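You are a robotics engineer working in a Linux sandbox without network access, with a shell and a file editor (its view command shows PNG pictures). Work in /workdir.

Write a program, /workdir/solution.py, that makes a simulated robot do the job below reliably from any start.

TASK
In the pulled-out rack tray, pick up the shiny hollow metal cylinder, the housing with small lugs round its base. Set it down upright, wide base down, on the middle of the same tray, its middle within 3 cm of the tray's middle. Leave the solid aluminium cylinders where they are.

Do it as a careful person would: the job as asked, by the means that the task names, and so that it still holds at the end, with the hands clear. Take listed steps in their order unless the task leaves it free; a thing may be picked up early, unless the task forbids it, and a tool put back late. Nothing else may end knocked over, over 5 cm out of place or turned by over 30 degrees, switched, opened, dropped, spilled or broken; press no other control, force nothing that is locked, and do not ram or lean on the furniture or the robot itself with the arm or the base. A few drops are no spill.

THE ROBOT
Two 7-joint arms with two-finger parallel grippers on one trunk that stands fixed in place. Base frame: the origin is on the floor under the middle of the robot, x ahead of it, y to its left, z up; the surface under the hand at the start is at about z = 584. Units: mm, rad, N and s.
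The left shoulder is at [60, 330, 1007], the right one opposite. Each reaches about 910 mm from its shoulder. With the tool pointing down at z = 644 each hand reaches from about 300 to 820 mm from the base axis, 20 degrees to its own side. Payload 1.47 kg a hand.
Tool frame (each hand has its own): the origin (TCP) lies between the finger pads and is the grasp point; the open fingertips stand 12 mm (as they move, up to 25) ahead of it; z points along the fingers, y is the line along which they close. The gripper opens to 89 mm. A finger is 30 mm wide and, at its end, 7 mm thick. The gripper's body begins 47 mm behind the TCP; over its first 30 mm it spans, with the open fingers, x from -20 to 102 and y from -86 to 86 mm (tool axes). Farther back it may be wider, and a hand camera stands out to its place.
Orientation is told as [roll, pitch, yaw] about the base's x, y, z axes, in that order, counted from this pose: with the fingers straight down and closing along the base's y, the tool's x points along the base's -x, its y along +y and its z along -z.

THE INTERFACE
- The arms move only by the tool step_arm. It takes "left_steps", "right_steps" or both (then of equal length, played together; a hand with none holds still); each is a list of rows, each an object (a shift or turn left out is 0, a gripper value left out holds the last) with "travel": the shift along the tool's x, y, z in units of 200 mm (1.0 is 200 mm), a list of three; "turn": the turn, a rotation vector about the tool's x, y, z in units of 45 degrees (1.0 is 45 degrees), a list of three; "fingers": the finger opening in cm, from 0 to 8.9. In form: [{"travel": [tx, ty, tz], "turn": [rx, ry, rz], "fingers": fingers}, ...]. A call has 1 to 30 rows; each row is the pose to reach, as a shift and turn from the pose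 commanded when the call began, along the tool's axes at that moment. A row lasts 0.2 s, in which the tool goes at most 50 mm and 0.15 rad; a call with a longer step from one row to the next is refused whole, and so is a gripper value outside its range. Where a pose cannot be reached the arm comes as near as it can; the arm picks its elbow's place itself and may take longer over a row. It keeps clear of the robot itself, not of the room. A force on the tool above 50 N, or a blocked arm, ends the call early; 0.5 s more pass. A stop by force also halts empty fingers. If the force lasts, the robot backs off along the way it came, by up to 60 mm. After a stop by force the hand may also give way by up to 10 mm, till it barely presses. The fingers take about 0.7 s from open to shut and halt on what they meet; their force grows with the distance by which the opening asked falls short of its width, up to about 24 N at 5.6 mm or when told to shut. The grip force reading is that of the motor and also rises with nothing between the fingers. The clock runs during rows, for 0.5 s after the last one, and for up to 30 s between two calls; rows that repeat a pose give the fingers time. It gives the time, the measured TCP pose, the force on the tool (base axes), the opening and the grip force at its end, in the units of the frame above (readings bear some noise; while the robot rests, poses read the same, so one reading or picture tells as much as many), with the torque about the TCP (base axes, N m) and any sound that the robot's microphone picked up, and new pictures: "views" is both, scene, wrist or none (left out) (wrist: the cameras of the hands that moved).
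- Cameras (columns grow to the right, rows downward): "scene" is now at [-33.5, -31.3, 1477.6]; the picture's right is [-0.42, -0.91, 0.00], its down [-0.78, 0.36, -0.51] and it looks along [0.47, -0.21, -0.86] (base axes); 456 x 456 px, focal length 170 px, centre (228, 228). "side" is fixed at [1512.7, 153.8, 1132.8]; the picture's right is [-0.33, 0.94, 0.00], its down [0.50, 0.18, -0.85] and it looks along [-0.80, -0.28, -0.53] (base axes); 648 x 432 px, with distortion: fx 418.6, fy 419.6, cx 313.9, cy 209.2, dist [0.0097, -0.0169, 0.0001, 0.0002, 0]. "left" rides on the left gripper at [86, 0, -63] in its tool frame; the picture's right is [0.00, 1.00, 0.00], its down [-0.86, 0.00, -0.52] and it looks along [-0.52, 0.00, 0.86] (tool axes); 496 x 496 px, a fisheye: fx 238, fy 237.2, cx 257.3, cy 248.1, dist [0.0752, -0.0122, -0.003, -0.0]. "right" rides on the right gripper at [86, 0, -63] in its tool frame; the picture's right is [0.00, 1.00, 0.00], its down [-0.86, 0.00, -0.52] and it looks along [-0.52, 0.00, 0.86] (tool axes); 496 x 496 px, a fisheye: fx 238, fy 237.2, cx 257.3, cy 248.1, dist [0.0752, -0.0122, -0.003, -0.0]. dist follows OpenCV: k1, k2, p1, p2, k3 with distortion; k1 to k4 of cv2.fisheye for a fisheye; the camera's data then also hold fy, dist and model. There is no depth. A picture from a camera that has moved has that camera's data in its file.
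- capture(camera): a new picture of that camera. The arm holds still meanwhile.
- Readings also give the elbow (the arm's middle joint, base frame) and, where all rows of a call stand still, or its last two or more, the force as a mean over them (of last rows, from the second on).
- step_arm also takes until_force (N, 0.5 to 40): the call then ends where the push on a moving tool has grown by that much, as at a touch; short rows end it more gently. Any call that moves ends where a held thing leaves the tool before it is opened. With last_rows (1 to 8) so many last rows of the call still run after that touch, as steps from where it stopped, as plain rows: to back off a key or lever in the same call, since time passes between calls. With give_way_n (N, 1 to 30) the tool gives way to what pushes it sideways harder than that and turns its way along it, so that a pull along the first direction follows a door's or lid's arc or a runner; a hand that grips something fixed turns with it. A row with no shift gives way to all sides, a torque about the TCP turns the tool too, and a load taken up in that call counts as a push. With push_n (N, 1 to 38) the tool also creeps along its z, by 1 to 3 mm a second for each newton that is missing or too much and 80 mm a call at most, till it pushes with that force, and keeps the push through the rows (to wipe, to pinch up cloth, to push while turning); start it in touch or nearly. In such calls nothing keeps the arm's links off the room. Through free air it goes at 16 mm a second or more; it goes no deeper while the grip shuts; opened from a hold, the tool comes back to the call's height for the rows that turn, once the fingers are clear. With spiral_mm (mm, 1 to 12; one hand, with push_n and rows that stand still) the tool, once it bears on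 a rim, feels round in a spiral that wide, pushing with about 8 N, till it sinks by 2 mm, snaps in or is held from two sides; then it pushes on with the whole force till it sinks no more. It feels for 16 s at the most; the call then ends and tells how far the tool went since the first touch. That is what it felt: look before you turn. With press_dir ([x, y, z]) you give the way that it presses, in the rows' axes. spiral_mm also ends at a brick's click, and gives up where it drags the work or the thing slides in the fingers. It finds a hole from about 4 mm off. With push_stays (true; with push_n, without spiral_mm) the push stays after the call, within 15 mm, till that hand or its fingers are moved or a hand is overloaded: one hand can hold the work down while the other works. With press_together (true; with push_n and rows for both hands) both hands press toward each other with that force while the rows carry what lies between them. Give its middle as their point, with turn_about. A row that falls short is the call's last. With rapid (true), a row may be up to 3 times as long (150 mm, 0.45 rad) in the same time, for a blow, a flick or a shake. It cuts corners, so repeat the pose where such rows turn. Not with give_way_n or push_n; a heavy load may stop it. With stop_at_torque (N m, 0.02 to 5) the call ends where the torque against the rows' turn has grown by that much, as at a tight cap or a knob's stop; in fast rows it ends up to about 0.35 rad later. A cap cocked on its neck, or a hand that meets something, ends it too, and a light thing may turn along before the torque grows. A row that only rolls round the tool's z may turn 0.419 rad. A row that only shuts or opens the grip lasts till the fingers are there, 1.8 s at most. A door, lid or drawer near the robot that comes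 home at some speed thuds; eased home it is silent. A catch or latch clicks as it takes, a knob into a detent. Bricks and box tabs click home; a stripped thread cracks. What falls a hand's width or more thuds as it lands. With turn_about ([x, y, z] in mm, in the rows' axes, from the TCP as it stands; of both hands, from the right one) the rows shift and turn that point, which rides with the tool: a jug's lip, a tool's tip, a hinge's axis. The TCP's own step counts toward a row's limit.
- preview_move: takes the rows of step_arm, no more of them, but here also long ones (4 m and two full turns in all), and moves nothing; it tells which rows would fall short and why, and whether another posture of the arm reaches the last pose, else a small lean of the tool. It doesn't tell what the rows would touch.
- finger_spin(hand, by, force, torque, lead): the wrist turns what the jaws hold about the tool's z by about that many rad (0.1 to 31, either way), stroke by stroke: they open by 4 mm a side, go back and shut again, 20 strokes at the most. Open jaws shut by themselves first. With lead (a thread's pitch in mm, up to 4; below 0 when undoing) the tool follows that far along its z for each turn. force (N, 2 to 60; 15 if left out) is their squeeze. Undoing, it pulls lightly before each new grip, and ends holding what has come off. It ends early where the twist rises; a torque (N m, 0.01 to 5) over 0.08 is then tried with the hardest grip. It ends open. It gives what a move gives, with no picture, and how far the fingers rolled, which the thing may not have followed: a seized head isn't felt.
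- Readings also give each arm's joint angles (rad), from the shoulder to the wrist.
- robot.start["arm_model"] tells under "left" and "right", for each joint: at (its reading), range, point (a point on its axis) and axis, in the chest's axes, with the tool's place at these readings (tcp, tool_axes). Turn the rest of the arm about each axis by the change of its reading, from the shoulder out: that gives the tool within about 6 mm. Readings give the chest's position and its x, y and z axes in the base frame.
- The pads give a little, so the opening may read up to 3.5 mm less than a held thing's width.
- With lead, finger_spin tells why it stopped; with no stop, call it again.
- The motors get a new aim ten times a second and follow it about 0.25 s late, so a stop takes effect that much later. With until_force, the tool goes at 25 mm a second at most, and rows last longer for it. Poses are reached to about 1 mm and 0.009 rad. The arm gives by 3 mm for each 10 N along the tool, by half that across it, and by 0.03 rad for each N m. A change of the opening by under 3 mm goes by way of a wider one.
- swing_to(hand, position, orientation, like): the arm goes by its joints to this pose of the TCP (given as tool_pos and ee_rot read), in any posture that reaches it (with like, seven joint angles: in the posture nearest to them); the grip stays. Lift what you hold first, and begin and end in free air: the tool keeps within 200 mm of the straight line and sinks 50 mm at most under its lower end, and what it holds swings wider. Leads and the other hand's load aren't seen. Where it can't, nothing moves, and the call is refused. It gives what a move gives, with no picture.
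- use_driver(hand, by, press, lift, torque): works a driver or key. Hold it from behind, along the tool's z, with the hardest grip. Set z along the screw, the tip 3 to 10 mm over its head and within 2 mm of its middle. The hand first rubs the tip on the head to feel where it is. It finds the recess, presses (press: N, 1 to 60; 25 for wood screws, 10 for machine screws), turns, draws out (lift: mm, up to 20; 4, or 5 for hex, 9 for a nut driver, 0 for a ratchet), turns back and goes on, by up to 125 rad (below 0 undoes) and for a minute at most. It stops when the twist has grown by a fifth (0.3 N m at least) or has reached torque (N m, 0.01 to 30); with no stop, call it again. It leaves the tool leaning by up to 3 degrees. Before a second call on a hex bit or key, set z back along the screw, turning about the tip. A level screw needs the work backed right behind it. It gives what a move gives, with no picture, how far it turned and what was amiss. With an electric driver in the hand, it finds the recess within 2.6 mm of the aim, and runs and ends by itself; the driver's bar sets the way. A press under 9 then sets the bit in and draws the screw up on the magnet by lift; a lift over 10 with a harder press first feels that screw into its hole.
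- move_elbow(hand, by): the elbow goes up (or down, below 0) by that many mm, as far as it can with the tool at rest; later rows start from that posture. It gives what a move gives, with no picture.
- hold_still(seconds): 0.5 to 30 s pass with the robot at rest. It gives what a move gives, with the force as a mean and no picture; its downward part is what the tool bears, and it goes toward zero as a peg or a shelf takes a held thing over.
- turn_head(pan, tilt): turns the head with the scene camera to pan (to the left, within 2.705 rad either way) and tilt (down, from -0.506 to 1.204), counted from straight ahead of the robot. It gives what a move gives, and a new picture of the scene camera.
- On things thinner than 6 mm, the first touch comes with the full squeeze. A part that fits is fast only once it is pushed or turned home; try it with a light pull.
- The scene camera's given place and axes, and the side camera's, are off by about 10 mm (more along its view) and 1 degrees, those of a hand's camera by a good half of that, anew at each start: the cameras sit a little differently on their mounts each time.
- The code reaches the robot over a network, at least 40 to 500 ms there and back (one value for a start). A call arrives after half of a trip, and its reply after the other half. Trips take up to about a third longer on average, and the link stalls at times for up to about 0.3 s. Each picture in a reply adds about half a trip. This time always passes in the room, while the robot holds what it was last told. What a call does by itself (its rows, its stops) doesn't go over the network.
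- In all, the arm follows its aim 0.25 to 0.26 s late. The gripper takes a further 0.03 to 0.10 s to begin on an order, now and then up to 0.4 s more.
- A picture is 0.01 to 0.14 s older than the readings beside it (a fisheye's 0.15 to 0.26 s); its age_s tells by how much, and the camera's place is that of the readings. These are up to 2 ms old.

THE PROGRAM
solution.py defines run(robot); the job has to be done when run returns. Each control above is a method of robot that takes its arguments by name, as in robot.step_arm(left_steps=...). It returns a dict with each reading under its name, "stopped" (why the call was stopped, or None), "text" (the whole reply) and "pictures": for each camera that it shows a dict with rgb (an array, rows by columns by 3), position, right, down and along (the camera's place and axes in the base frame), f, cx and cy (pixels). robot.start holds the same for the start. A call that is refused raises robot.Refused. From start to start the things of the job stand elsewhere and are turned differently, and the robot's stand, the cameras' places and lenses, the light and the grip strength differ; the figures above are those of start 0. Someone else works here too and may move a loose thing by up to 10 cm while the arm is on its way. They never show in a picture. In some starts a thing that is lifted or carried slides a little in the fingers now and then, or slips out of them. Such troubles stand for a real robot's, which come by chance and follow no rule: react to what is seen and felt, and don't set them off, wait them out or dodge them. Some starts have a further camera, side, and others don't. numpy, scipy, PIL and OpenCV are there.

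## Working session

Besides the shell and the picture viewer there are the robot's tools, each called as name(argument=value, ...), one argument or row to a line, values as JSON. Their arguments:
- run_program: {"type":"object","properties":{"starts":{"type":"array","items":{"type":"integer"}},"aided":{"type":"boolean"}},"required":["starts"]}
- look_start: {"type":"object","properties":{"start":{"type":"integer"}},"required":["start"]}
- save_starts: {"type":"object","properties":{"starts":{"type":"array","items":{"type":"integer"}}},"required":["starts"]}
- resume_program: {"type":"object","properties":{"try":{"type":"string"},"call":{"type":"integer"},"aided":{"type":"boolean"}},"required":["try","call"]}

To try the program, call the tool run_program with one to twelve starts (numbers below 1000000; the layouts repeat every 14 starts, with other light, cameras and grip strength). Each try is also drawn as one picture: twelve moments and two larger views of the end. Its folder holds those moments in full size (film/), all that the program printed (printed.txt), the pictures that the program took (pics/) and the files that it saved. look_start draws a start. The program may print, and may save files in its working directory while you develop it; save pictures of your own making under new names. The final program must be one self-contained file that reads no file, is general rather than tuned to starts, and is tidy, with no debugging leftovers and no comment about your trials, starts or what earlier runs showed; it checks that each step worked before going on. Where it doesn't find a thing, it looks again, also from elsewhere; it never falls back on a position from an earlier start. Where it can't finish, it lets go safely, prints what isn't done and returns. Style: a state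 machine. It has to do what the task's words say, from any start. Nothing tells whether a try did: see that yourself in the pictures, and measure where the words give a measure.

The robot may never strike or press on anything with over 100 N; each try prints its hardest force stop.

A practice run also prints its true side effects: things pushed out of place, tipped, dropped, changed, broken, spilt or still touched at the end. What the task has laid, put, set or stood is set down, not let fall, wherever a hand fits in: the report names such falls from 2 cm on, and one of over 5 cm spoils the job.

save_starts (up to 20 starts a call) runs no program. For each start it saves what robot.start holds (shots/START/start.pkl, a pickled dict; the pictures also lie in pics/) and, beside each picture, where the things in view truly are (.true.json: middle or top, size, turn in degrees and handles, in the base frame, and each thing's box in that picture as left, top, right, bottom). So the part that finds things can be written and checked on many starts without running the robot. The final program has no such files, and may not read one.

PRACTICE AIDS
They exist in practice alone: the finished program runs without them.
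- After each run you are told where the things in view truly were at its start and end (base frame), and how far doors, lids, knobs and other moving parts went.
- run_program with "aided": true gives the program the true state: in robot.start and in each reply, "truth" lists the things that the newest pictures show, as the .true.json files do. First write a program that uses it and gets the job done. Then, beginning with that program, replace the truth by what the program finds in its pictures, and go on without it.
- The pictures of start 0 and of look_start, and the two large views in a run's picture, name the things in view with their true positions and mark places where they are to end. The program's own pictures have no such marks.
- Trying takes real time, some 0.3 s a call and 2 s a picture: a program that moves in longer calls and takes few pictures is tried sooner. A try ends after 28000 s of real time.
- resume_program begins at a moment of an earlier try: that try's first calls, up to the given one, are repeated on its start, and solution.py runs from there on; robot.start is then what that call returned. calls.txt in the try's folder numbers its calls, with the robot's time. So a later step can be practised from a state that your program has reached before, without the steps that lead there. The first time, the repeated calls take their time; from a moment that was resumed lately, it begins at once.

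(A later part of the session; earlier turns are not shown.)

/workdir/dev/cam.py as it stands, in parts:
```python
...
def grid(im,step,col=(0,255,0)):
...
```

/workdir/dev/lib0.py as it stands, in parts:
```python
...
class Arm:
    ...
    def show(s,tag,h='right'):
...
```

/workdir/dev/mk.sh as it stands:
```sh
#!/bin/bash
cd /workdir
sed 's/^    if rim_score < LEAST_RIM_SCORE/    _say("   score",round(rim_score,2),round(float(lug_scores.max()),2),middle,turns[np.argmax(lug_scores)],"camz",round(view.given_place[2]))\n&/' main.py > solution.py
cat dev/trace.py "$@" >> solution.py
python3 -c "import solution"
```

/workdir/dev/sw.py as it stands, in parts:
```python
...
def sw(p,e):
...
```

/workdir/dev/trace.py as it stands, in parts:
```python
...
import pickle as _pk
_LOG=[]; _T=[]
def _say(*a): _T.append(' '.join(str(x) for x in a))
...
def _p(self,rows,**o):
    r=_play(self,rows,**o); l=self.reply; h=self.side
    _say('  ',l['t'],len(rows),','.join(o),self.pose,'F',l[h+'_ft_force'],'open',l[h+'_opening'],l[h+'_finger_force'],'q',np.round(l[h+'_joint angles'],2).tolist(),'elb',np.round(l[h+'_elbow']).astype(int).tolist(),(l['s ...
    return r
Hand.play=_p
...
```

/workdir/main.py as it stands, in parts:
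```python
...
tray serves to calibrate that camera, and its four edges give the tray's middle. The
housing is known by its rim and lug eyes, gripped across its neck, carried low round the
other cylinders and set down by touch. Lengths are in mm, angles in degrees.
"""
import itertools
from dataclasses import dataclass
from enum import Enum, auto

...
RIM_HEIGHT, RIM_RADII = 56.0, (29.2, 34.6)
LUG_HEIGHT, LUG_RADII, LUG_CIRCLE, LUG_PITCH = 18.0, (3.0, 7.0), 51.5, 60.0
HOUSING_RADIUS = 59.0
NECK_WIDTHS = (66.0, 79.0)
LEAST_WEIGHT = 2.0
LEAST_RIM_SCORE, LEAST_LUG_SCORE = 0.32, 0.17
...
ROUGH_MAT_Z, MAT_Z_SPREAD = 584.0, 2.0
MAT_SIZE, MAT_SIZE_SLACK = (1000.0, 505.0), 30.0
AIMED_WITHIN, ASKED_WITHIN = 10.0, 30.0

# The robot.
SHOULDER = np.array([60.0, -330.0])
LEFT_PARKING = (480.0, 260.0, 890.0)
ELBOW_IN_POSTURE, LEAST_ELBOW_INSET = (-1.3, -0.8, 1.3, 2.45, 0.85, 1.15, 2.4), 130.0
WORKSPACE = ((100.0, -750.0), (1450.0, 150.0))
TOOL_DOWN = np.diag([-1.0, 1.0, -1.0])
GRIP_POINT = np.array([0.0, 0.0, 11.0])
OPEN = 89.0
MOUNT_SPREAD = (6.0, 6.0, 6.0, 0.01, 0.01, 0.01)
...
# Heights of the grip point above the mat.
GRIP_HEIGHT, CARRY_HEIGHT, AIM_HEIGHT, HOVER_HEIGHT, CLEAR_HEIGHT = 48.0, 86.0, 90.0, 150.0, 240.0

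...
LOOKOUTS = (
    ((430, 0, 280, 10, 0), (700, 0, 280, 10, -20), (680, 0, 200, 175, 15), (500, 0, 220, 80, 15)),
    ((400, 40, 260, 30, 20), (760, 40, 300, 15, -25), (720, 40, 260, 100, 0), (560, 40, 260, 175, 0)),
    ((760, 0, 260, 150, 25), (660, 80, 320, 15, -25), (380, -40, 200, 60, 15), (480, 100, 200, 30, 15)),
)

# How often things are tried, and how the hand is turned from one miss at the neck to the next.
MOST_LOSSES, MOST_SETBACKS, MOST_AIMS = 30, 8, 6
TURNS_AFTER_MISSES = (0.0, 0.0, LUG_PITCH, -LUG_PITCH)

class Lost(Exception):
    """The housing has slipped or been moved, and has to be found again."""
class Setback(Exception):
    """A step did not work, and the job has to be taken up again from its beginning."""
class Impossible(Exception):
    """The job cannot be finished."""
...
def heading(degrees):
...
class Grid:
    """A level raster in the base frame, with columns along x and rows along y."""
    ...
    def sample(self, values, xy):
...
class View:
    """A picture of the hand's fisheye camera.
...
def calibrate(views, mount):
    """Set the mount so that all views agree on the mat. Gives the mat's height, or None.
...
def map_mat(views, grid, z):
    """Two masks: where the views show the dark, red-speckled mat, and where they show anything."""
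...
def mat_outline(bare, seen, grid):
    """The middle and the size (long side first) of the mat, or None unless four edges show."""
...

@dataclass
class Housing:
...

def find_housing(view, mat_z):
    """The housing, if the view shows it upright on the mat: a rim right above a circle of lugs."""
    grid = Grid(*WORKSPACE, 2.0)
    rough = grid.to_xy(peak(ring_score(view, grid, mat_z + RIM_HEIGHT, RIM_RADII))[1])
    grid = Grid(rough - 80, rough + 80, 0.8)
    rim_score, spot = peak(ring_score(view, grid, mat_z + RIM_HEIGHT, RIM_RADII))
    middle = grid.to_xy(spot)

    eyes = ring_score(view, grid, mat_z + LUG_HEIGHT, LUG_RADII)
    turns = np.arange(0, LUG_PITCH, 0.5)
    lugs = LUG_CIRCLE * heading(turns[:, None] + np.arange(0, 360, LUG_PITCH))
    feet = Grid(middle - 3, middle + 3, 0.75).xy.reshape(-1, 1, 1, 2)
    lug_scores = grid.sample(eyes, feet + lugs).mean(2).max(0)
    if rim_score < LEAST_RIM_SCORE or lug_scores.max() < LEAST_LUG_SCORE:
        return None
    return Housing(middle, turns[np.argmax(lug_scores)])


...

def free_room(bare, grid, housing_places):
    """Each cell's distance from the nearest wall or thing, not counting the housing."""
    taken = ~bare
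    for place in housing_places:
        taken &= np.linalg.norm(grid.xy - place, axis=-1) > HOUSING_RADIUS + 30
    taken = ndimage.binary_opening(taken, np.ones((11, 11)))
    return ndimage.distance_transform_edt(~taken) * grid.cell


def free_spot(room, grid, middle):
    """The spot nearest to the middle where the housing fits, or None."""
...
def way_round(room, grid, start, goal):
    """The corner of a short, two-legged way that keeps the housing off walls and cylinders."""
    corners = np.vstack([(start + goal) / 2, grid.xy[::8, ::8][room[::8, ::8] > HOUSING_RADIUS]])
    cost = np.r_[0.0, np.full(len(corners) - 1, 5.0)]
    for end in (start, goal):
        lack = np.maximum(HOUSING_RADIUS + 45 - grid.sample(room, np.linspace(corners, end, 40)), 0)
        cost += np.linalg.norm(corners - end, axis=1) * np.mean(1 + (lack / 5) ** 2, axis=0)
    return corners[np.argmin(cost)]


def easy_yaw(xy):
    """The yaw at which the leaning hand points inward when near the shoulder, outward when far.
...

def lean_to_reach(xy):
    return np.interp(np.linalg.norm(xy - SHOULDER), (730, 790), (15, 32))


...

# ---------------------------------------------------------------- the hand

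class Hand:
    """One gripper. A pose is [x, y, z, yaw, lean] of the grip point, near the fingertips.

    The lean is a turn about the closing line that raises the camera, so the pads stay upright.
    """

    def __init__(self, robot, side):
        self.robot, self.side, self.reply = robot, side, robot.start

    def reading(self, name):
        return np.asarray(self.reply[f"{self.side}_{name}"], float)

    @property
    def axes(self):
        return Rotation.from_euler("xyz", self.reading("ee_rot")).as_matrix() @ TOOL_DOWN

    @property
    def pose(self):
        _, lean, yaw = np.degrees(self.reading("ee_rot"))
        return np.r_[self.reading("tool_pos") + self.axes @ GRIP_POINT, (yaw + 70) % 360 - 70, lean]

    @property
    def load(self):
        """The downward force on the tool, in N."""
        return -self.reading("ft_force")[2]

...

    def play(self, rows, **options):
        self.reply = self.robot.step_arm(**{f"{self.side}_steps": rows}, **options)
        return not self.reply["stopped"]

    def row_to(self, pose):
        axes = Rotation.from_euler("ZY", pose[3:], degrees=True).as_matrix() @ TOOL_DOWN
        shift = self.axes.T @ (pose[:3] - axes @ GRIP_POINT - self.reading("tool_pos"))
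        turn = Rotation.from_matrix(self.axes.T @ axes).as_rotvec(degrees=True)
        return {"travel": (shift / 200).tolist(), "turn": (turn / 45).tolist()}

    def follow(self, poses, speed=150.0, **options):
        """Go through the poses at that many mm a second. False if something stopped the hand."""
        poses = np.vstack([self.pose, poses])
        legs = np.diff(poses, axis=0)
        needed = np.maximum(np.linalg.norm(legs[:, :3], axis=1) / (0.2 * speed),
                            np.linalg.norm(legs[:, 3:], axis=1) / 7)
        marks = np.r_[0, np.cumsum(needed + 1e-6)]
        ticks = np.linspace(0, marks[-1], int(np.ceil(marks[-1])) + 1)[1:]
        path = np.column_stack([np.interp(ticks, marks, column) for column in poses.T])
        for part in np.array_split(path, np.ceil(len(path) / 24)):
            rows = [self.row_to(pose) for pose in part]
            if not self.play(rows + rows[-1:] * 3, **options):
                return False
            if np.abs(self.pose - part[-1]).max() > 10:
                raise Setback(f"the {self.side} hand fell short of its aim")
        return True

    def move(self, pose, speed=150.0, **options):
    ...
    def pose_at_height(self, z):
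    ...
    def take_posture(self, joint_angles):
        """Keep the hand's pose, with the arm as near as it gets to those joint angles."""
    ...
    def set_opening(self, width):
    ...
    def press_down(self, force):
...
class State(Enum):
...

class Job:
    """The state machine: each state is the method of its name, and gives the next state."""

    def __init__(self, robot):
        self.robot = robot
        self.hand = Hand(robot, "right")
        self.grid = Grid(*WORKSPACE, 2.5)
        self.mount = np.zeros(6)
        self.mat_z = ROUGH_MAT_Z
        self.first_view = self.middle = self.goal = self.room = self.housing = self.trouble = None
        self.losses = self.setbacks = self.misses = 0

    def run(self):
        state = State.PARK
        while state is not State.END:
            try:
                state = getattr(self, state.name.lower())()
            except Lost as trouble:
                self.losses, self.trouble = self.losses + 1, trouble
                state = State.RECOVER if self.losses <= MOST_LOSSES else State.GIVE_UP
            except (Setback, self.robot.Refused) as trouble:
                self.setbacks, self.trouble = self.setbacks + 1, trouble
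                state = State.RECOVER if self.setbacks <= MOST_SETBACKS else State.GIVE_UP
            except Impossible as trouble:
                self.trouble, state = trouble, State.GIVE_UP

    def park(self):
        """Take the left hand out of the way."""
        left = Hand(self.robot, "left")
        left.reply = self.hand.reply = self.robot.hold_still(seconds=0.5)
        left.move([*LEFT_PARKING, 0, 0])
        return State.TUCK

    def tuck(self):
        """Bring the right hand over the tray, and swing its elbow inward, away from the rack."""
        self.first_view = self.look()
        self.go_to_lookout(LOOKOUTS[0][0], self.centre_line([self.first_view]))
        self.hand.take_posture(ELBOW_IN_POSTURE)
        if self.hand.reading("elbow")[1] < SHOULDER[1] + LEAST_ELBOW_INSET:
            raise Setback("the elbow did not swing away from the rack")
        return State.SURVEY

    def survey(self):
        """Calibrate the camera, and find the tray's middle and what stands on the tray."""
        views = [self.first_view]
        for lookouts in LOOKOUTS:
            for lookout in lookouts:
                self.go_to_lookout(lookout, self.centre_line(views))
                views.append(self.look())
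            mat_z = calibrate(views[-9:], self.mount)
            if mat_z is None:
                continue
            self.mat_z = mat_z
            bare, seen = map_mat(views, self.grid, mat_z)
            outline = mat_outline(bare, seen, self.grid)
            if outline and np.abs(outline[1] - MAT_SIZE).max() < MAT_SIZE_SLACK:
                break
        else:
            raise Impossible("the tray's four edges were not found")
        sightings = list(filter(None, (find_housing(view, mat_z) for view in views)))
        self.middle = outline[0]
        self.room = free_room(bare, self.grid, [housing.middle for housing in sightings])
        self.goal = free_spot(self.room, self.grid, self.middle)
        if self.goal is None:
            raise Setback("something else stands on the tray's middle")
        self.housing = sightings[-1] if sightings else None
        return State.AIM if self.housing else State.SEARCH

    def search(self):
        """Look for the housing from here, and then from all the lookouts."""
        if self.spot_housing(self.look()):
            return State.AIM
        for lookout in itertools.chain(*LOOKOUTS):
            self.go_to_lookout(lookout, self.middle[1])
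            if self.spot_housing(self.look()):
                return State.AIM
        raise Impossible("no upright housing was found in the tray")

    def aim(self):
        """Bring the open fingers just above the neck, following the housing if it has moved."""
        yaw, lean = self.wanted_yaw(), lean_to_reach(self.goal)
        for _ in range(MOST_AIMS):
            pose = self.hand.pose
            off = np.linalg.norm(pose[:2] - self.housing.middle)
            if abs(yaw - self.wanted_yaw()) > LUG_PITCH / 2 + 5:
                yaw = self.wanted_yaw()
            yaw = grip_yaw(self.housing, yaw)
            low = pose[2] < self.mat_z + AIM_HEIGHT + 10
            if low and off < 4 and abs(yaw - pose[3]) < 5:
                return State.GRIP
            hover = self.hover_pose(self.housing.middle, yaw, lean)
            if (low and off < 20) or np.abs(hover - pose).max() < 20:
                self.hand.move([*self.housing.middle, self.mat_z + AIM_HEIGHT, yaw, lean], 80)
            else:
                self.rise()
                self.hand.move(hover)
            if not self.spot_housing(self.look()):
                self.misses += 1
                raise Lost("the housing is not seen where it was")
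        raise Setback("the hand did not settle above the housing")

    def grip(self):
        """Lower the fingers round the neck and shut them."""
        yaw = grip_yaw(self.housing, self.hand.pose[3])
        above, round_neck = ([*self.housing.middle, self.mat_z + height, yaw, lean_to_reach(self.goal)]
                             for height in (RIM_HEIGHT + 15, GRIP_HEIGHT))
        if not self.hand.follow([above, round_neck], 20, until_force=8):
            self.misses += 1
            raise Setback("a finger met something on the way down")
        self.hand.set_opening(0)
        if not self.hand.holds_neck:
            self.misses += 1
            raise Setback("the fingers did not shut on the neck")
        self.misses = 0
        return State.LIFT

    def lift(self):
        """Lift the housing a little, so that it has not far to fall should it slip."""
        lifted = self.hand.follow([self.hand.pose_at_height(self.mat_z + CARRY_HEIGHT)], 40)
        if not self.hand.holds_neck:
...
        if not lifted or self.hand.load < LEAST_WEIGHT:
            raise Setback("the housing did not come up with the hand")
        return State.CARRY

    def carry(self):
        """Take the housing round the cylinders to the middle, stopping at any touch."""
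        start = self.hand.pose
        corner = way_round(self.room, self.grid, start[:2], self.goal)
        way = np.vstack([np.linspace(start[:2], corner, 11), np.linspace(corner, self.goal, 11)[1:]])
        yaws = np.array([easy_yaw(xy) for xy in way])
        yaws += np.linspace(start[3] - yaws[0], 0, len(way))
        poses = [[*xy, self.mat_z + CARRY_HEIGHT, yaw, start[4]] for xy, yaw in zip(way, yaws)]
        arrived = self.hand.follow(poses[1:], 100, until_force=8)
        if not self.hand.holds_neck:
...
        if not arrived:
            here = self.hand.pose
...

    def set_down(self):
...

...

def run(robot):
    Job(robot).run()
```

```bash
cd /workdir; cut -c1-200 runs/014_start0/probe.txt | sed 's/side /s/; s/lean /l/; s/  */ /g; s/sank //g; s/tilt /t/g'
```

```text
s0 l15 rel 0.0 z44.4 w75.6 Fz 1: 22.2 t0 w71.7 f0; DROP
s0 l15 rel 4.0 z45.2 w75.6 Fz -0: 2.4 t3 w74.8 f14; 2.6 t3 w74.8 f13;
s0 l15 rel 7.5 z46.9 w74.4 Fz 0: 19.1 t0 w70.8 f0; DROP
s0 l15 rel 11.2 z45.4 w74.2 Fz 6: 30.6 t0 w70.7 f0; DROP
s0 l15 rel 15.0 z46.0 w74.7 Fz 2: 30.4 t0 w71.7 f0; DROP
s0 l15 rel 18.5 z46.1 w75.3 Fz 1: 17.6 t0 w71.2 f0; DROP
s0 l15 rel 0.0 z44.2 w75.6 Fz 1: 1.1 t1 w75.8 f14; 0.4 t1 w75.8 f14;
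s0 l15 rel 4.0 z44.6 w75.8 Fz 5: 0.6 t1 w75.8 f14; 2.2 t3 w75.0 f13;
s0 l15 rel 7.5 z45.6 w74.8 Fz 4: 0.4 t1 w74.8 f14; 29.3 t0 w70.4 f0; DROP
s0 l15 rel 11.2 z45.6 w74.6 Fz 5: 25.6 t0 w70.7 f0; DROP
s0 l15 rel 15.0 z45.3 w75.1 Fz 4: 24.3 t0 w72.6 f1; DROP
s0 l15 rel 18.5 z44.7 w75.7 Fz 6: 28.7 t0 w72.4 f0; DROP
s0 l15 rel 0.0 z43.6 w75.9 Fz 8: 0.1 t0 w75.9 f15; 0.4 t1 w75.9 f14;
s0 l15 rel 4.0 z44.9 w75.7 Fz 5: 1.4 t2 w75.4 f14; 1.7 t3 w74.9 f13;
s0 l15 rel 7.5 z45.4 w74.8 Fz 8: 1.2 t3 w74.0 f13; 1.7 t2 w74.0 f13;
s0 l15 rel 11.2 z45.8 w74.4 Fz 9: 22.6 t0 w70.8 f0; DROP
s0 l15 rel 15.0 z44.6 w75.2 Fz 11: -0.3 t1 w74.8 f14; 2.1 t3 w74.2 f13;
s0 l15 rel 18.5 z44.2 w75.5 Fz 8: 0.5 t1 w75.5 f14; 1.4 t2 w75.4 f14;
s0 l0 rel 0.0 z43.7 w76.0 Fz 5: -0.3 t0 w76.0 f14; -0.5 t0 w76.0 f15;
s0 l0 rel 4.0 z43.8 w75.7 Fz 2: -0.3 t0 w75.7 f14; 0.1 t0 w75.7 f15;
s0 l0 rel 7.5 z43.6 w75.1 Fz 4: 0.5 t0 w75.1 f14; 0.2 t0 w75.1 f15;
s0 l0 rel 11.2 z44.9 w74.6 Fz 0: 0.8 t0 w74.6 f14; -0.3 t0 w74.6 f14;
s0 l0 rel 15.0 z43.8 w75.3 Fz 3: -0.5 t0 w75.3 f14; -0.3 t0 w75.3 f15;
s0 l0 rel 18.5 z43.5 w75.6 Fz 3: 0.0 t0 w75.6 f14; -0.5 t0 w75.6 f14;
s1 l0 rel 0.0 z53.7 w12.8 Fz 1: 1.0 t1 w12.8 f15; 0.6 t1 w12.8 f15;
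s1 l0 rel 4.0 z53.5 w12.7 Fz 3: 0.2 t1 w12.7 f14; 0.1 t1 w12.7 f15;
s1 l0 rel 7.5 z53.6 w11.7 Fz -1: 0.7 t1 w11.7 f15; 1.1 t1 w11.7 f14;
s1 l0 rel 11.2 z54.0 w11.6 Fz 1: 0.9 t1 w11.9 f14; 1.0 t1 w11.9 f15;
s1 l0 rel 15.0 z51.8 w14.6 Fz 0: 3.5 t5 w13.1 f12; 3.1 t4 w13.1 f12;
s1 l0 rel 18.5 z53.5 w12.8 Fz 2: 0.9 t1 w12.8 f15; 0.4 t1 w12.8 f15;
s1 l0 rel 0.0 z55.8 w12.3 Fz 0: 0.8 t1 w12.3 f15; 1.1 t1 w12.3 f15;
s1 l0 rel 4.0 z54.3 w12.6 Fz 2: 1.1 t1 w12.6 f14; 0.5 t1 w12.6 f14;
s1 l0 rel 7.5 z55.5 w11.7 Fz 0: 0.7 t1 w11.7 f14; 1.4 t1 w12.2 f15;
s1 l0 rel 11.2 z56.2 w11.5 Fz 0: 0.7 t1 w11.5 f14; 0.4 t1 w11.5 f14;
s1 l0 rel 15.0 z55.1 w12.1 Fz 0: 0.9 t1 w12.1 f15; 0.6 t1 w12.1 f14;
s1 l0 rel 18.5 z54.7 w12.3 Fz 0: 0.3 t1 w12.3 f15; 0.6 t1 w12.3 f14;
s1 l15 rel 0.0 z54.7 w13.5 Fz 0: 2.6 t6 w13.5 f15; 3.8 t9 w13.3 f14;
s1 l15 rel 4.0 z54.2 w13.8 Fz 3: 4.3 t8 w12.6 f12; 4.1 t8 w12.6 f12;
s1 l15 rel 7.5 z53.7 w13.4 Fz 0: 1.9 t3 w13.4 f15; 1.6 t3 w13.4 f14;
s1 l15 rel 11.2 z52.9 w14.0 Fz 2: 6.1 t6 w13.0 f12; 6.7 t6 w13.0 f11;
s1 l15 rel 15.0 z55.5 w12.6 Fz 1: 5.4 t11 w12.6 f14; 6.1 t11 w12.6 f14;
s1 l15 rel 18.5 z53.9 w14.2 Fz -0: 4.8 t10 w13.7 f13; 4.4 t10 w13.7 f14;
s1 l15 rel 0.0 z51.4 w14.9 Fz 3: 3.9 t7 w14.4 f13; 4.3 t8 w14.4 f14;
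s1 l15 rel 4.0 z52.7 w13.7 Fz 4: -1.1 t2 w13.7 f15; -0.5 t2 w13.7 f14;
s1 l15 rel 7.5 z52.8 w14.1 Fz 3: 0.9 t3 w13.5 f14; 0.9 t4 w13.5 f14;
s1 l15 rel 11.2 z54.0 w13.4 Fz 2: 1.7 t2 w13.4 f15; 1.0 t2 w13.4 f14;
s1 l15 rel 15.0 z53.2 w13.4 Fz 2: 6.9 t10 w12.6 f13; 7.7 t11 w12.5 f13;
s1 l15 rel 18.5 z52.8 w14.0 Fz 1: 5.3 t10 w13.7 f14; 5.2 t10 w13.7 f13;
s-1 l15 rel 0.0 z58.5 w12.8 Fz 1: 4.3 t9 w13.1 f15; 4.3 t10 w13.1 f16;
s-1 l15 rel 4.0 z56.7 w13.2 Fz -0: 3.9 t9 w13.2 f16; 4.6 t9 w13.2 f15;
s-1 l15 rel 7.5 z55.6 w13.3 Fz 0: 6.1 t11 w12.9 f14; 6.5 t11 w12.9 f14;
s-1 l15 rel 11.2 z57.2 w12.0 Fz 1: 2.7 t3 w12.0 f14; 2.6 t3 w12.0 f14;
s-1 l15 rel 15.0 z56.9 w12.4 Fz 0: 3.0 t5 w11.9 f14; 2.6 t5 w11.9 f13;
s-1 l15 rel 18.5 z56.3 w13.0 Fz -0: 0.7 t2 w13.0 f14; 3.5 t8 w12.8 f14;
```

```bash
cd /workdir; cat > dev/sw2.py <<'EOF'
import re,sys,numpy as np
sys.argv,files=sys.argv[:1],sys.argv[1:]
sys.path.insert(0,'dev')
from sw import sw
for f in files:
    print(f); st=None; show=0
    for l in open(f+'/trace.txt'):
        if l[0]!=' ': st=l.split()[0]; continue
        m=re.search(r'\[([^\]]*)\] F .* q (\[[^\]]*\]) elb (\[[^\]]*\]) ?(.*)',l)
        if not m: continue
        p=np.array(m.group(1).split(),float); q=eval(m.group(2)); e=np.array(eval(m.group(3)),float)
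        if e[1]>150: continue
        if (p[0]<320 and st in('AIM','LIFT','CARRY')) or sw(p,e)<24: print(' ',st,p,'sw%.0f'%sw(p,e),e[1],q)
EOF
python3 dev/sw2.py runs/008_start0 | head -30
```

```text
runs/008_start0
  TUCK [ 4.290e+02 -2.915e+02  8.641e+02  9.800e+00 -1.000e-01] sw22 -222.0 [-1.03, -0.43, 1.11, 2.51, 0.5, 0.89, 2.69]
  AIM [ 310.6 -249.4  733.5   57.4   15. ] sw50 -109.0 [-1.08, -0.84, 1.72, 2.71, 0.99, 0.91, 1.86]
  AIM [ 312.2 -244.9  674.2   58.3   14.9] sw51 -83.0 [-1.29, -0.89, 2.04, 2.64, 1.2, 0.78, 1.76]
  LIFT [ 311.3 -246.7  667.8   57.8   14.9] sw52 -83.0 [-1.31, -0.9, 2.06, 2.64, 1.23, 0.78, 1.75]
  CARRY [ 267.4 -256.   670.4   44.5   15.2] sw51 -96.0 [-1.22, -0.85, 2.03, 2.75, 1.28, 0.81, 1.94]
  SET_DOWN [ 268.  -257.1  733.6   44.6   15. ] sw15 -249.0 [-0.8, -0.26, 1.34, 2.9, 0.33, 0.59, 2.56]
  TUCK [ 4.283e+02 -3.276e+02  8.631e+02  1.000e+01 -1.000e-01] sw17 -246.0 [-0.98, -0.35, 0.97, 2.53, 0.39, 0.85, 2.67]
  AIM [ 266.5 -255.1  733.4   44.9   15.1] sw22 -220.0 [-0.87, -0.37, 1.48, 2.88, 0.54, 0.64, 2.42]
  AIM [ 268.2 -256.4  673.3   44.9   15.1] sw18 -200.0 [-1.78, -0.36, 2.41, 2.84, 0.62, 0.36, 2.38]
  GRIP [ 265.9 -257.2  633.4   44.8   14.9] sw20 -169.0 [-2.03, -0.53, 2.73, 2.76, 0.9, 0.23, 2.18]
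  GRIP [ 266.4 -257.4  633.6   44.8   14.8] sw20 -169.0 [-2.03, -0.53, 2.73, 2.76, 0.9, 0.23, 2.18]
  LIFT [ 265.5 -257.7  670.4   44.5   14.9] sw18 -199.0 [-1.8, -0.37, 2.44, 2.85, 0.64, 0.34, 2.37]
  CARRY [ 698.7 -297.7  671.2  178.2   14.9] sw15 -267.0 [-2.85, -0.9, 2.9, 1.71, 0.44, 0.31, -0.2]
  CARRY [ 270.5 -111.2  669.    70.8   14.9] sw50 -100.0 [-1.0, -0.9, 2.08, 2.5, 1.12, 0.84, 2.01]
  AIM [ 272.3 -206.3  734.9   69.9   14.7] sw49 -138.0 [-0.77, -0.84, 1.67, 2.77, 1.01, 0.91, 1.86]
  AIM [ 265.7 -114.5  675.2   70.4   14.9] sw52 -103.0 [-0.95, -0.93, 2.02, 2.52, 1.15, 0.89, 2.0]
  LIFT [ 270.5 -112.2  669.9   70.5   15. ] sw53 -93.0 [-0.98, -0.95, 2.04, 2.49, 1.16, 0.9, 1.99]
```

```bash
cd /workdir; cp main.py dev/main_v2.py; python3 - <<'EOF'
s=open('main.py').read()
def rep(a,b,n=1):
    global s
    assert s.count(a)==n,(s.count(a),a)
    s=s.replace(a,b)
def block(a,b,new):
    global s
    i=s.index(a); k=s.index(b,i); s=s[:i]+new+s[k:]
rep('''housing is known by its rim and lug eyes, gripped across its neck, carried low round the
other cylinders and set down by touch. Lengths are in mm, angles in degrees.''',
'''housing is known by its rim and lug eyes. Since its neck tapers, it is pinched by its wall,
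with one finger in the bore. It is carried low round the other cylinders and set down by
touch. Lengths are in mm, angles in degrees.''')
rep('from dataclasses import dataclass\n','')
rep('NECK_WIDTHS = (66.0, 79.0)','WALL_RADIUS, WALL_WIDTHS = 31.0, (4.0, 22.0)')
rep('''GRIP_POINT = np.array([0.0, 0.0, 11.0])
OPEN = 89.0''','''GRIP_POINT_AHEAD = 11.0
OPEN, AJAR = 89.0, 30.0''')
rep('= 48.0, 86.0, 90.0, 150.0, 240.0','= 53.5, 91.0, 95.0, 150.0, 240.0')
rep('''# How often things are tried, and how the hand is turned from one miss at the neck to the next.
MOST_LOSSES, MOST_SETBACKS, MOST_AIMS = 30, 8, 6
TURNS_AFTER_MISSES = (0.0, 0.0, LUG_PITCH, -LUG_PITCH)''','''# How often things are tried, and how the hand is turned from one miss at the housing to the next.
MOST_LOSSES, LOSSES_PER_SURVEY, MOST_SETBACKS, MOST_AIMS = 30, 3, 8, 6
TURNS_AFTER_MISSES = (0.0, 0.0, 25.0, -25.0)''')
block('@dataclass','def find_housing','')
rep('''"""The housing, if the view shows it upright on the mat: a rim right above a circle of lugs."""''',
    '''"""Where the view shows the housing upright on the mat, its rim above its lugs; or None."""''')
rep('''    lug_scores = grid.sample(eyes, feet + lugs).mean(2).max(0)
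    if rim_score < LEAST_RIM_SCORE or lug_scores.max() < LEAST_LUG_SCORE:
        return None
    return Housing(middle, turns[np.argmax(lug_scores)])''','''    lug_score = grid.sample(eyes, feet + lugs).mean(2).max()
    if rim_score < LEAST_RIM_SCORE or lug_score < LEAST_LUG_SCORE:
        return None
    return middle''')
block('def lean_to_reach','# ---------------------------------------------------------------- the hand','''def lean_to_reach(*spots):
    """The least lean at which the arm reaches all of these spots with ease."""
    distances = np.linalg.norm(np.array(spots) - SHOULDER, axis=1)
    return np.interp(distances, (250, 350, 680, 790), (17, 0, 0, 25)).max()


''')
rep('''    The lean is a turn about the closing line that raises the camera, so the pads stay upright.
    """

    def __init__(self, robot, side):
        self.robot, self.side, self.reply = robot, side, robot.start
''','''    The lean is a turn about the closing line that raises the camera, so the pads stay upright.
    For a pinch on the housing's wall the grip point is set aside, onto the housing's axis.
    """

    def __init__(self, robot, side):
        self.robot, self.side, self.reply = robot, side, robot.start
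        self.aside = 0.0
''')
rep('''    @property
    def axes(self):''','''    @property
    def grip_point(self):
        return np.array([0.0, self.aside, GRIP_POINT_AHEAD])

    @property
    def axes(self):''')
rep('''        return np.r_[self.reading("tool_pos") + self.axes @ GRIP_POINT, (yaw + 70) % 360 - 70, lean]''',
'''        place = self.reading("tool_pos") + self.axes @ self.grip_point
        return np.r_[place, (yaw + 70) % 360 - 70, lean]''')
rep('axes @ GRIP_POINT - self','axes @ self.grip_point - self')
block('''    @property
    def is_open''','''    def play(''','''    @property
    def holds_wall(self):
        narrow, wide = WALL_WIDTHS
        return narrow < self.reading("opening") < wide and self.reading("finger_force") > 5

''')
block('class Job:','def run(robot)','''class Job:
    """The state machine: each state is the method of its name, and gives the next state."""

    def __init__(self, robot):
        self.robot = robot
        self.hand = Hand(robot, "right")
        self.grid = Grid(*WORKSPACE, 2.5)
        self.mount = np.zeros(6)
        self.mat_z = ROUGH_MAT_Z
        self.first_view = self.middle = self.goal = self.room = self.housing = self.trouble = None
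        self.losses = self.setbacks = self.misses = 0

    def run(self):
        state = State.PARK
        while state is not State.END:
            try:
                state = getattr(self, state.name.lower())()
            except Lost as trouble:
                self.losses, self.trouble = self.losses + 1, trouble
                state = State.RECOVER if self.losses <= MOST_LOSSES else State.GIVE_UP
            except (Setback, self.robot.Refused) as trouble:
                self.setbacks, self.trouble = self.setbacks + 1, trouble
                state = State.RECOVER if self.setbacks <= MOST_SETBACKS else State.GIVE_UP
            except Impossible as trouble:
                self.trouble, state = trouble, State.GIVE_UP

    def park(self):
        """Take the left hand out of the way."""
        left = Hand(self.robot, "left")
        left.reply = self.hand.reply = self.robot.hold_still(seconds=0.5)
        left.move([*LEFT_PARKING, 0, 0])
        return State.TUCK

    def tuck(self):
        """Bring the right hand over the tray, and swing its elbow inward, away from the rack."""
        self.first_view = self.look()
        self.go_to_lookout(LOOKOUTS[0][0], self.centre_line([self.first_view]))
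        self.hand.take_posture(ELBOW_IN_POSTURE)
        if self.hand.reading("elbow")[1] < SHOULDER[1] + LEAST_ELBOW_INSET:
            raise Setback("the elbow did not swing away from the rack")
        return State.SURVEY

    def survey(self):
        """Calibrate the camera, and find the tray's middle and what stands on the tray."""
        views = [self.first_view]
        for lookouts in LOOKOUTS:
            for lookout in lookouts:
                self.go_to_lookout(lookout, self.centre_line(views))
                views.append(self.look())
            mat_z = calibrate(views[-9:], self.mount)
            if mat_z is None:
                continue
            self.mat_z = mat_z
            bare, seen = map_mat(views, self.grid, mat_z)
            outline = mat_outline(bare, seen, self.grid)
            if outline and np.abs(outline[1] - MAT_SIZE).max() < MAT_SIZE_SLACK:
                break
        else:
            raise Impossible("the tray's four edges were not found")
        sightings = [find_housing(view, mat_z) for view in views]
        sightings = [place for place in sightings if place is not None]
        self.middle = outline[0]
        self.room = free_room(bare, self.grid, sightings)
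        self.goal = free_spot(self.room, self.grid, self.middle)
        if self.goal is None:
            raise Setback("something else stands on the tray's middle")
        if not sightings:
            return State.SEARCH
        self.housing = sightings[-1]
        return State.AIM

    def search(self):
        """Look for the housing from here, and then from all the lookouts."""
        if self.spot_housing():
            return State.AIM
        for lookout in itertools.chain(*LOOKOUTS):
            self.go_to_lookout(lookout, self.middle[1])
            if self.spot_housing():
                return State.AIM
        raise Impossible("no upright housing was found in the tray")

    def aim(self):
        """Bring the open fingers just above the housing, following it if it has moved."""
        for _ in range(MOST_AIMS):
            yaw = easy_yaw(self.housing) + TURNS_AFTER_MISSES[self.misses % len(TURNS_AFTER_MISSES)]
            above = np.array([*self.housing, self.mat_z + AIM_HEIGHT, yaw,
                              lean_to_reach(self.housing, self.goal)])
            hover = self.hover_pose(above)
            off_above, off_hover = (np.abs(self.hand.pose - pose).max() for pose in (above, hover))
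            if off_above < 6:
                return State.GRIP
            if min(off_above, off_hover) < 20:
                self.hand.move(above, 80)
            else:
                self.rise()
                self.hand.move(hover)
            if not self.spot_housing():
                self.misses += 1
                raise Lost("the housing is not seen where it was")
        raise Setback("the hand did not settle above the housing")

    def grip(self):
        """Lower the fingers astride the wall, on the side with more room, and shut them."""
        yaw, lean = self.hand.pose[3:]
        across = HOUSING_RADIUS * heading(yaw + 90)
        rooms = self.grid.sample(self.room, [self.housing - across, self.housing + across])
        self.hand.set_opening(AJAR)
        self.hand.aside = WALL_RADIUS if rooms[0] > rooms[1] else -WALL_RADIUS
        above, astride = ([*self.housing, self.mat_z + height, yaw, lean]
                          for height in (RIM_HEIGHT + 28, GRIP_HEIGHT))
        if not self.hand.follow([above, astride], 20, until_force=8):
            self.misses += 1
            raise Setback("a finger met something on the way down")
        self.hand.set_opening(0)
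        if not self.hand.holds_wall:
            self.misses += 1
            raise Setback("the fingers did not shut on the wall")
        self.misses = 0
        return State.LIFT

    def lift(self):
        """Lift the housing a little, so that it has not far to fall should it slip."""
        lifted = self.hand.follow([self.hand.pose_at_height(self.mat_z + CARRY_HEIGHT)], 40)
        if not self.hand.holds_wall:
            raise Lost("the housing slipped out as it was lifted")
        if not lifted or self.hand.load < LEAST_WEIGHT:
            raise Setback("the housing did not come up with the hand")
        return State.CARRY

    def carry(self):
        """Take the housing round the cylinders to the middle, in stages, stopping at any touch."""
        start = self.hand.pose
        way = way_round(self.room, self.grid, start[:2], self.goal)
        yaws = np.array([easy_yaw(xy) for xy in way])
        yaws += np.linspace(start[3] - yaws[0], 0, len(way))
        poses = np.array([[*xy, self.mat_z + CARRY_HEIGHT, yaw, start[4]] for xy, yaw in zip(way, yaws)])
        for stage in np.array_split(poses[1:], np.ceil(len(way) * WAY_STEP / STAGE_LENGTH)):
            arrived = self.hand.follow(stage, 100, until_force=5)
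            if not self.hand.holds_wall:
                raise Lost("the housing slipped out as it was carried")
            if not arrived:
                reached = np.argmin(np.linalg.norm(way - self.hand.pose[:2], axis=1))
                self.hand.move(poses[max(reached - 2, 0)], 40)
                raise Setback("the hand was stopped on its way to the middle")
            if self.hand.reading("elbow")[1] < self.middle[1] - 20:
                raise Setback("the elbow is drifting toward the rack")
        return State.SET_DOWN

    def set_down(self):
        """Lower the housing until the mat bears it, then let go."""
        self.lower_onto_mat()
        if not self.hand.holds_wall:
            raise Lost("the housing slipped out before it stood")
        self.let_go()
        return State.CHECK

    def check(self):
        """Take the hand well clear, and see that the housing stands upright on the middle."""
        self.hand.move([*self.goal, self.mat_z + CLEAR_HEIGHT, *self.hand.pose[3:]])
        if not self.spot_housing():
            raise Lost("the housing is not seen standing upright")
        off = np.linalg.norm(self.housing - self.middle)
        if np.linalg.norm(self.housing - self.goal) > AIMED_WITHIN:
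            raise Setback(f"the housing stands {off:.0f} mm from the tray's middle")
        print(f"Done: the housing stands upright, {off:.0f} mm from the tray's middle.")
        return State.END

    def recover(self):
        """Put down what is still held, and take up the job again."""
        print(f"Trying again, because {self.trouble}.")
        self.make_safe()
        if isinstance(self.trouble, Lost) and self.losses % LOSSES_PER_SURVEY:
            return State.SEARCH
        return State.PARK

    def give_up(self):
        try:
            self.make_safe()
        except (Setback, self.robot.Refused) as trouble:
            print(f"The hand could not be taken clear: {trouble}")
        print(f"Not done: the housing is not set on the tray's middle, because {self.trouble}.")
        return State.END

    # Helpers that the states share.

    def look(self):
        return View(self.robot.capture(camera="right")["pictures"]["right"], self.mount)

    def go_to_lookout(self, lookout, centre_line):
        x, aside, height, yaw, lean = lookout
        self.hand.move([x, centre_line + aside, self.mat_z + height, yaw, lean])

    def centre_line(self, views):
        """The y of the tray's middle; until that is known, of as much mat as the views show."""
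        if self.middle is not None:
            return self.middle[1]
        across = self.grid.xy[map_mat(views, self.grid, self.mat_z)[0]][:, 1]
        return np.percentile(across, (3, 97)).mean() if len(across) > 5000 else SHOULDER[1] / 2

    def spot_housing(self):
        self.housing = find_housing(self.look(), self.mat_z)
        return self.housing is not None

    def hover_pose(self, pose):
        """A pose high above that one, or as near to it as stays well off the rack on the right."""
        y = pose[1] if self.middle is None else max(pose[1], self.middle[1] - 90)
        return np.array([pose[0], y, self.mat_z + HOVER_HEIGHT, *pose[3:]])

    def rise(self):
        """Go straight up past the rim, then on to where the hand clears all on the tray."""
        pose = self.hand.pose
        if pose[2] < self.mat_z + HOVER_HEIGHT - 10:
            past_rim = self.hand.pose_at_height(max(pose[2], self.mat_z + AIM_HEIGHT) + 10)
            if not self.hand.follow([past_rim, self.hover_pose(pose)], 80):
                raise Setback("the hand was stopped on its way up")

    def lower_onto_mat(self):
        """Go down to a touch, then press lightly, which also rights a housing that hangs askew."""
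        self.hand.follow([self.hand.pose_at_height(self.mat_z + GRIP_HEIGHT - 3)], 12, until_force=5)
        for _ in range(4):
            if not self.hand.holds_wall:
                return
            self.hand.press_down(6)
            if self.hand.load < 0:
                return
        raise Setback("the mat did not take the housing's weight")

    def let_go(self):
        """Ease the fingers off the wall, draw them out of the bore, and only then open them wide."""
        if self.hand.holds_wall:
            self.hand.set_opening(AJAR)
        if self.hand.holds_wall:
            raise Setback("the fingers did not open")
        self.rise()
        self.hand.aside = 0.0
        self.hand.set_opening(OPEN)

    def make_safe(self):
        self.hand.reply = self.robot.hold_still(seconds=0.5)
        if self.hand.holds_wall:
            self.lower_onto_mat()
        self.let_go()


''')
rep('''    """The corner of a short, two-legged way that keeps the housing off walls and cylinders."""''',
    '''    """Points along a short, two-legged way that keeps the housing off walls and cylinders."""''')
rep('''    return corners[np.argmin(cost)]
''','''    way = np.array([start, corners[np.argmin(cost)], goal])
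    return subdivide(way, np.linalg.norm(np.diff(way, axis=0), axis=1) / WAY_STEP)
''')
rep('''def free_room(bare''','''def subdivide(corners, steps):
    """Evenly paced points along a line of legs, each leg being that many steps long."""
    marks = np.r_[0, np.cumsum(steps + 1e-6)]
    ticks = np.linspace(0, marks[-1], int(np.ceil(marks[-1])) + 1)
    return np.column_stack([np.interp(ticks, marks, column) for column in corners.T])


def free_room(bare''')
rep('''        needed = np.maximum(np.linalg.norm(legs[:, :3], axis=1) / (0.2 * speed),
                            np.linalg.norm(legs[:, 3:], axis=1) / 7)
        marks = np.r_[0, np.cumsum(needed + 1e-6)]
        ticks = np.linspace(0, marks[-1], int(np.ceil(marks[-1])) + 1)[1:]
        path = np.column_stack([np.interp(ticks, marks, column) for column in poses.T])
''','''        path = subdivide(poses, np.maximum(np.linalg.norm(legs[:, :3], axis=1) / (0.2 * speed),
                                           np.linalg.norm(legs[:, 3:], axis=1) / 7))[1:]
''')
rep('''AIMED_WITHIN, ASKED_WITHIN = 10.0, 30.0
''','''AIMED_WITHIN, ASKED_WITHIN = 10.0, 30.0
WAY_STEP, STAGE_LENGTH = 10.0, 120.0
''')
open('main.py','w').write(s)

t=open('dev/trace.py').read()
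t=t.replace("""(l['stopped'] or '')[:70])
    return r""","""(l['stopped'] or '')[:110])
    if 'truth' in self.robot.start and self.aside and _STATE[0] in ('LIFT','CARRY','SET_DOWN','RECOVER'):
        for o in self.robot.capture(camera='right')['truth']:
            if 'housing' in o['name']: _say('      true off',np.array(o['centre'])-self.pose[:3]+(0,0,GRIP_HEIGHT-28),'tilt',o['tilt'],'foot',o['foot_top_z'][0],'T',l[h+'_ft_torque'])
    return r""")
t=t.replace("_LOG=[]; _T=[]","_LOG=[]; _T=[]; _STATE=['']").replace("            _say(n,","            _STATE[0]=n; _say(n,")
open('dev/trace.py','w').write(t)
t=open('dev/mk.sh').read()
t=t.replace('round(float(lug_scores.max()),2),middle,turns[np.argmax(lug_scores)]','round(float(lug_score),2),middle,0')
open('dev/mk.sh','w').write(t)
EOF
dev/mk.sh
cat > dev/held.py <<'EOF'
import re,sys,numpy as np
sys.argv,files=sys.argv[:1],sys.argv[1:]
sys.path.insert(0,'dev')
from sw import sw
for f in files:
    st=None; out=[]; sws=[]; q6=[]; q4=[]; sc=[]
    for l in open(f+'/trace.txt'):
        if l[0]!=' ':
            st=l.split()[0]
            if st in('GRIP',): out.append('\n  ')
            if st in('GRIP','LIFT','CARRY','SET_DOWN','RECOVER'): out.append(st[:4])
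            if st=='FRESH': out.append('\n '+l.strip())
            continue
        m=re.search(r'true off \[([^\]]*)\] tilt (\d+)',l)
        if m: out.append('<%s t%s>'%(','.join('%.0f'%float(x) for x in m.group(1).split()),m.group(2))); continue
        m=re.match(r'\s+score (\S+) (\S+)',l)
        if m:
            if st in('AIM','CHECK','SEARCH'): sc.append((float(m.group(1)),float(m.group(2))))
            continue
        m=re.search(r'\[([^\]]*)\] F (\[[^\]]*\]) open (\S+) (\S+) q (\[[^\]]*\]) elb (\[[^\]]*\]) ?(.*)',l)
        if not m: continue
        p=np.array(m.group(1).split(),float); q=eval(m.group(5)); e=np.array(eval(m.group(6)),float); F=eval(m.group(2))
        if e[1]>150 or st=='TUCK': continue
        sws.append(sw(p,e)); q6.append(q[5]); q4.append(q[3]); s=m.group(7)
        if st in('GRIP','LIFT','CARRY','SET_DOWN','RECOVER') and float(m.group(3))<80 and p[2]<720:
            if st=='GRIP' and float(m.group(3))<25: out.append('l%.0f z%.1f f%s'%(p[4],p[2]-584,m.group(4)))
            out.append('%s(%.0f)'%(m.group(3),F[2]))
        if s: out.append('OUT' if 'left the tool' in s else '!' if 'changed' in s else '**'+s[25:]+'**')
    print(f[5:],'sw %.0f..%.0f q6>=%.2f q4 %.2f..%.2f'%(min(sws),max(sws),min(q6),min(q4),max(q4)),'scores>=',np.min(sc,0) if sc else '',' '.join(out))
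EOF
```

```text
(no output)
```

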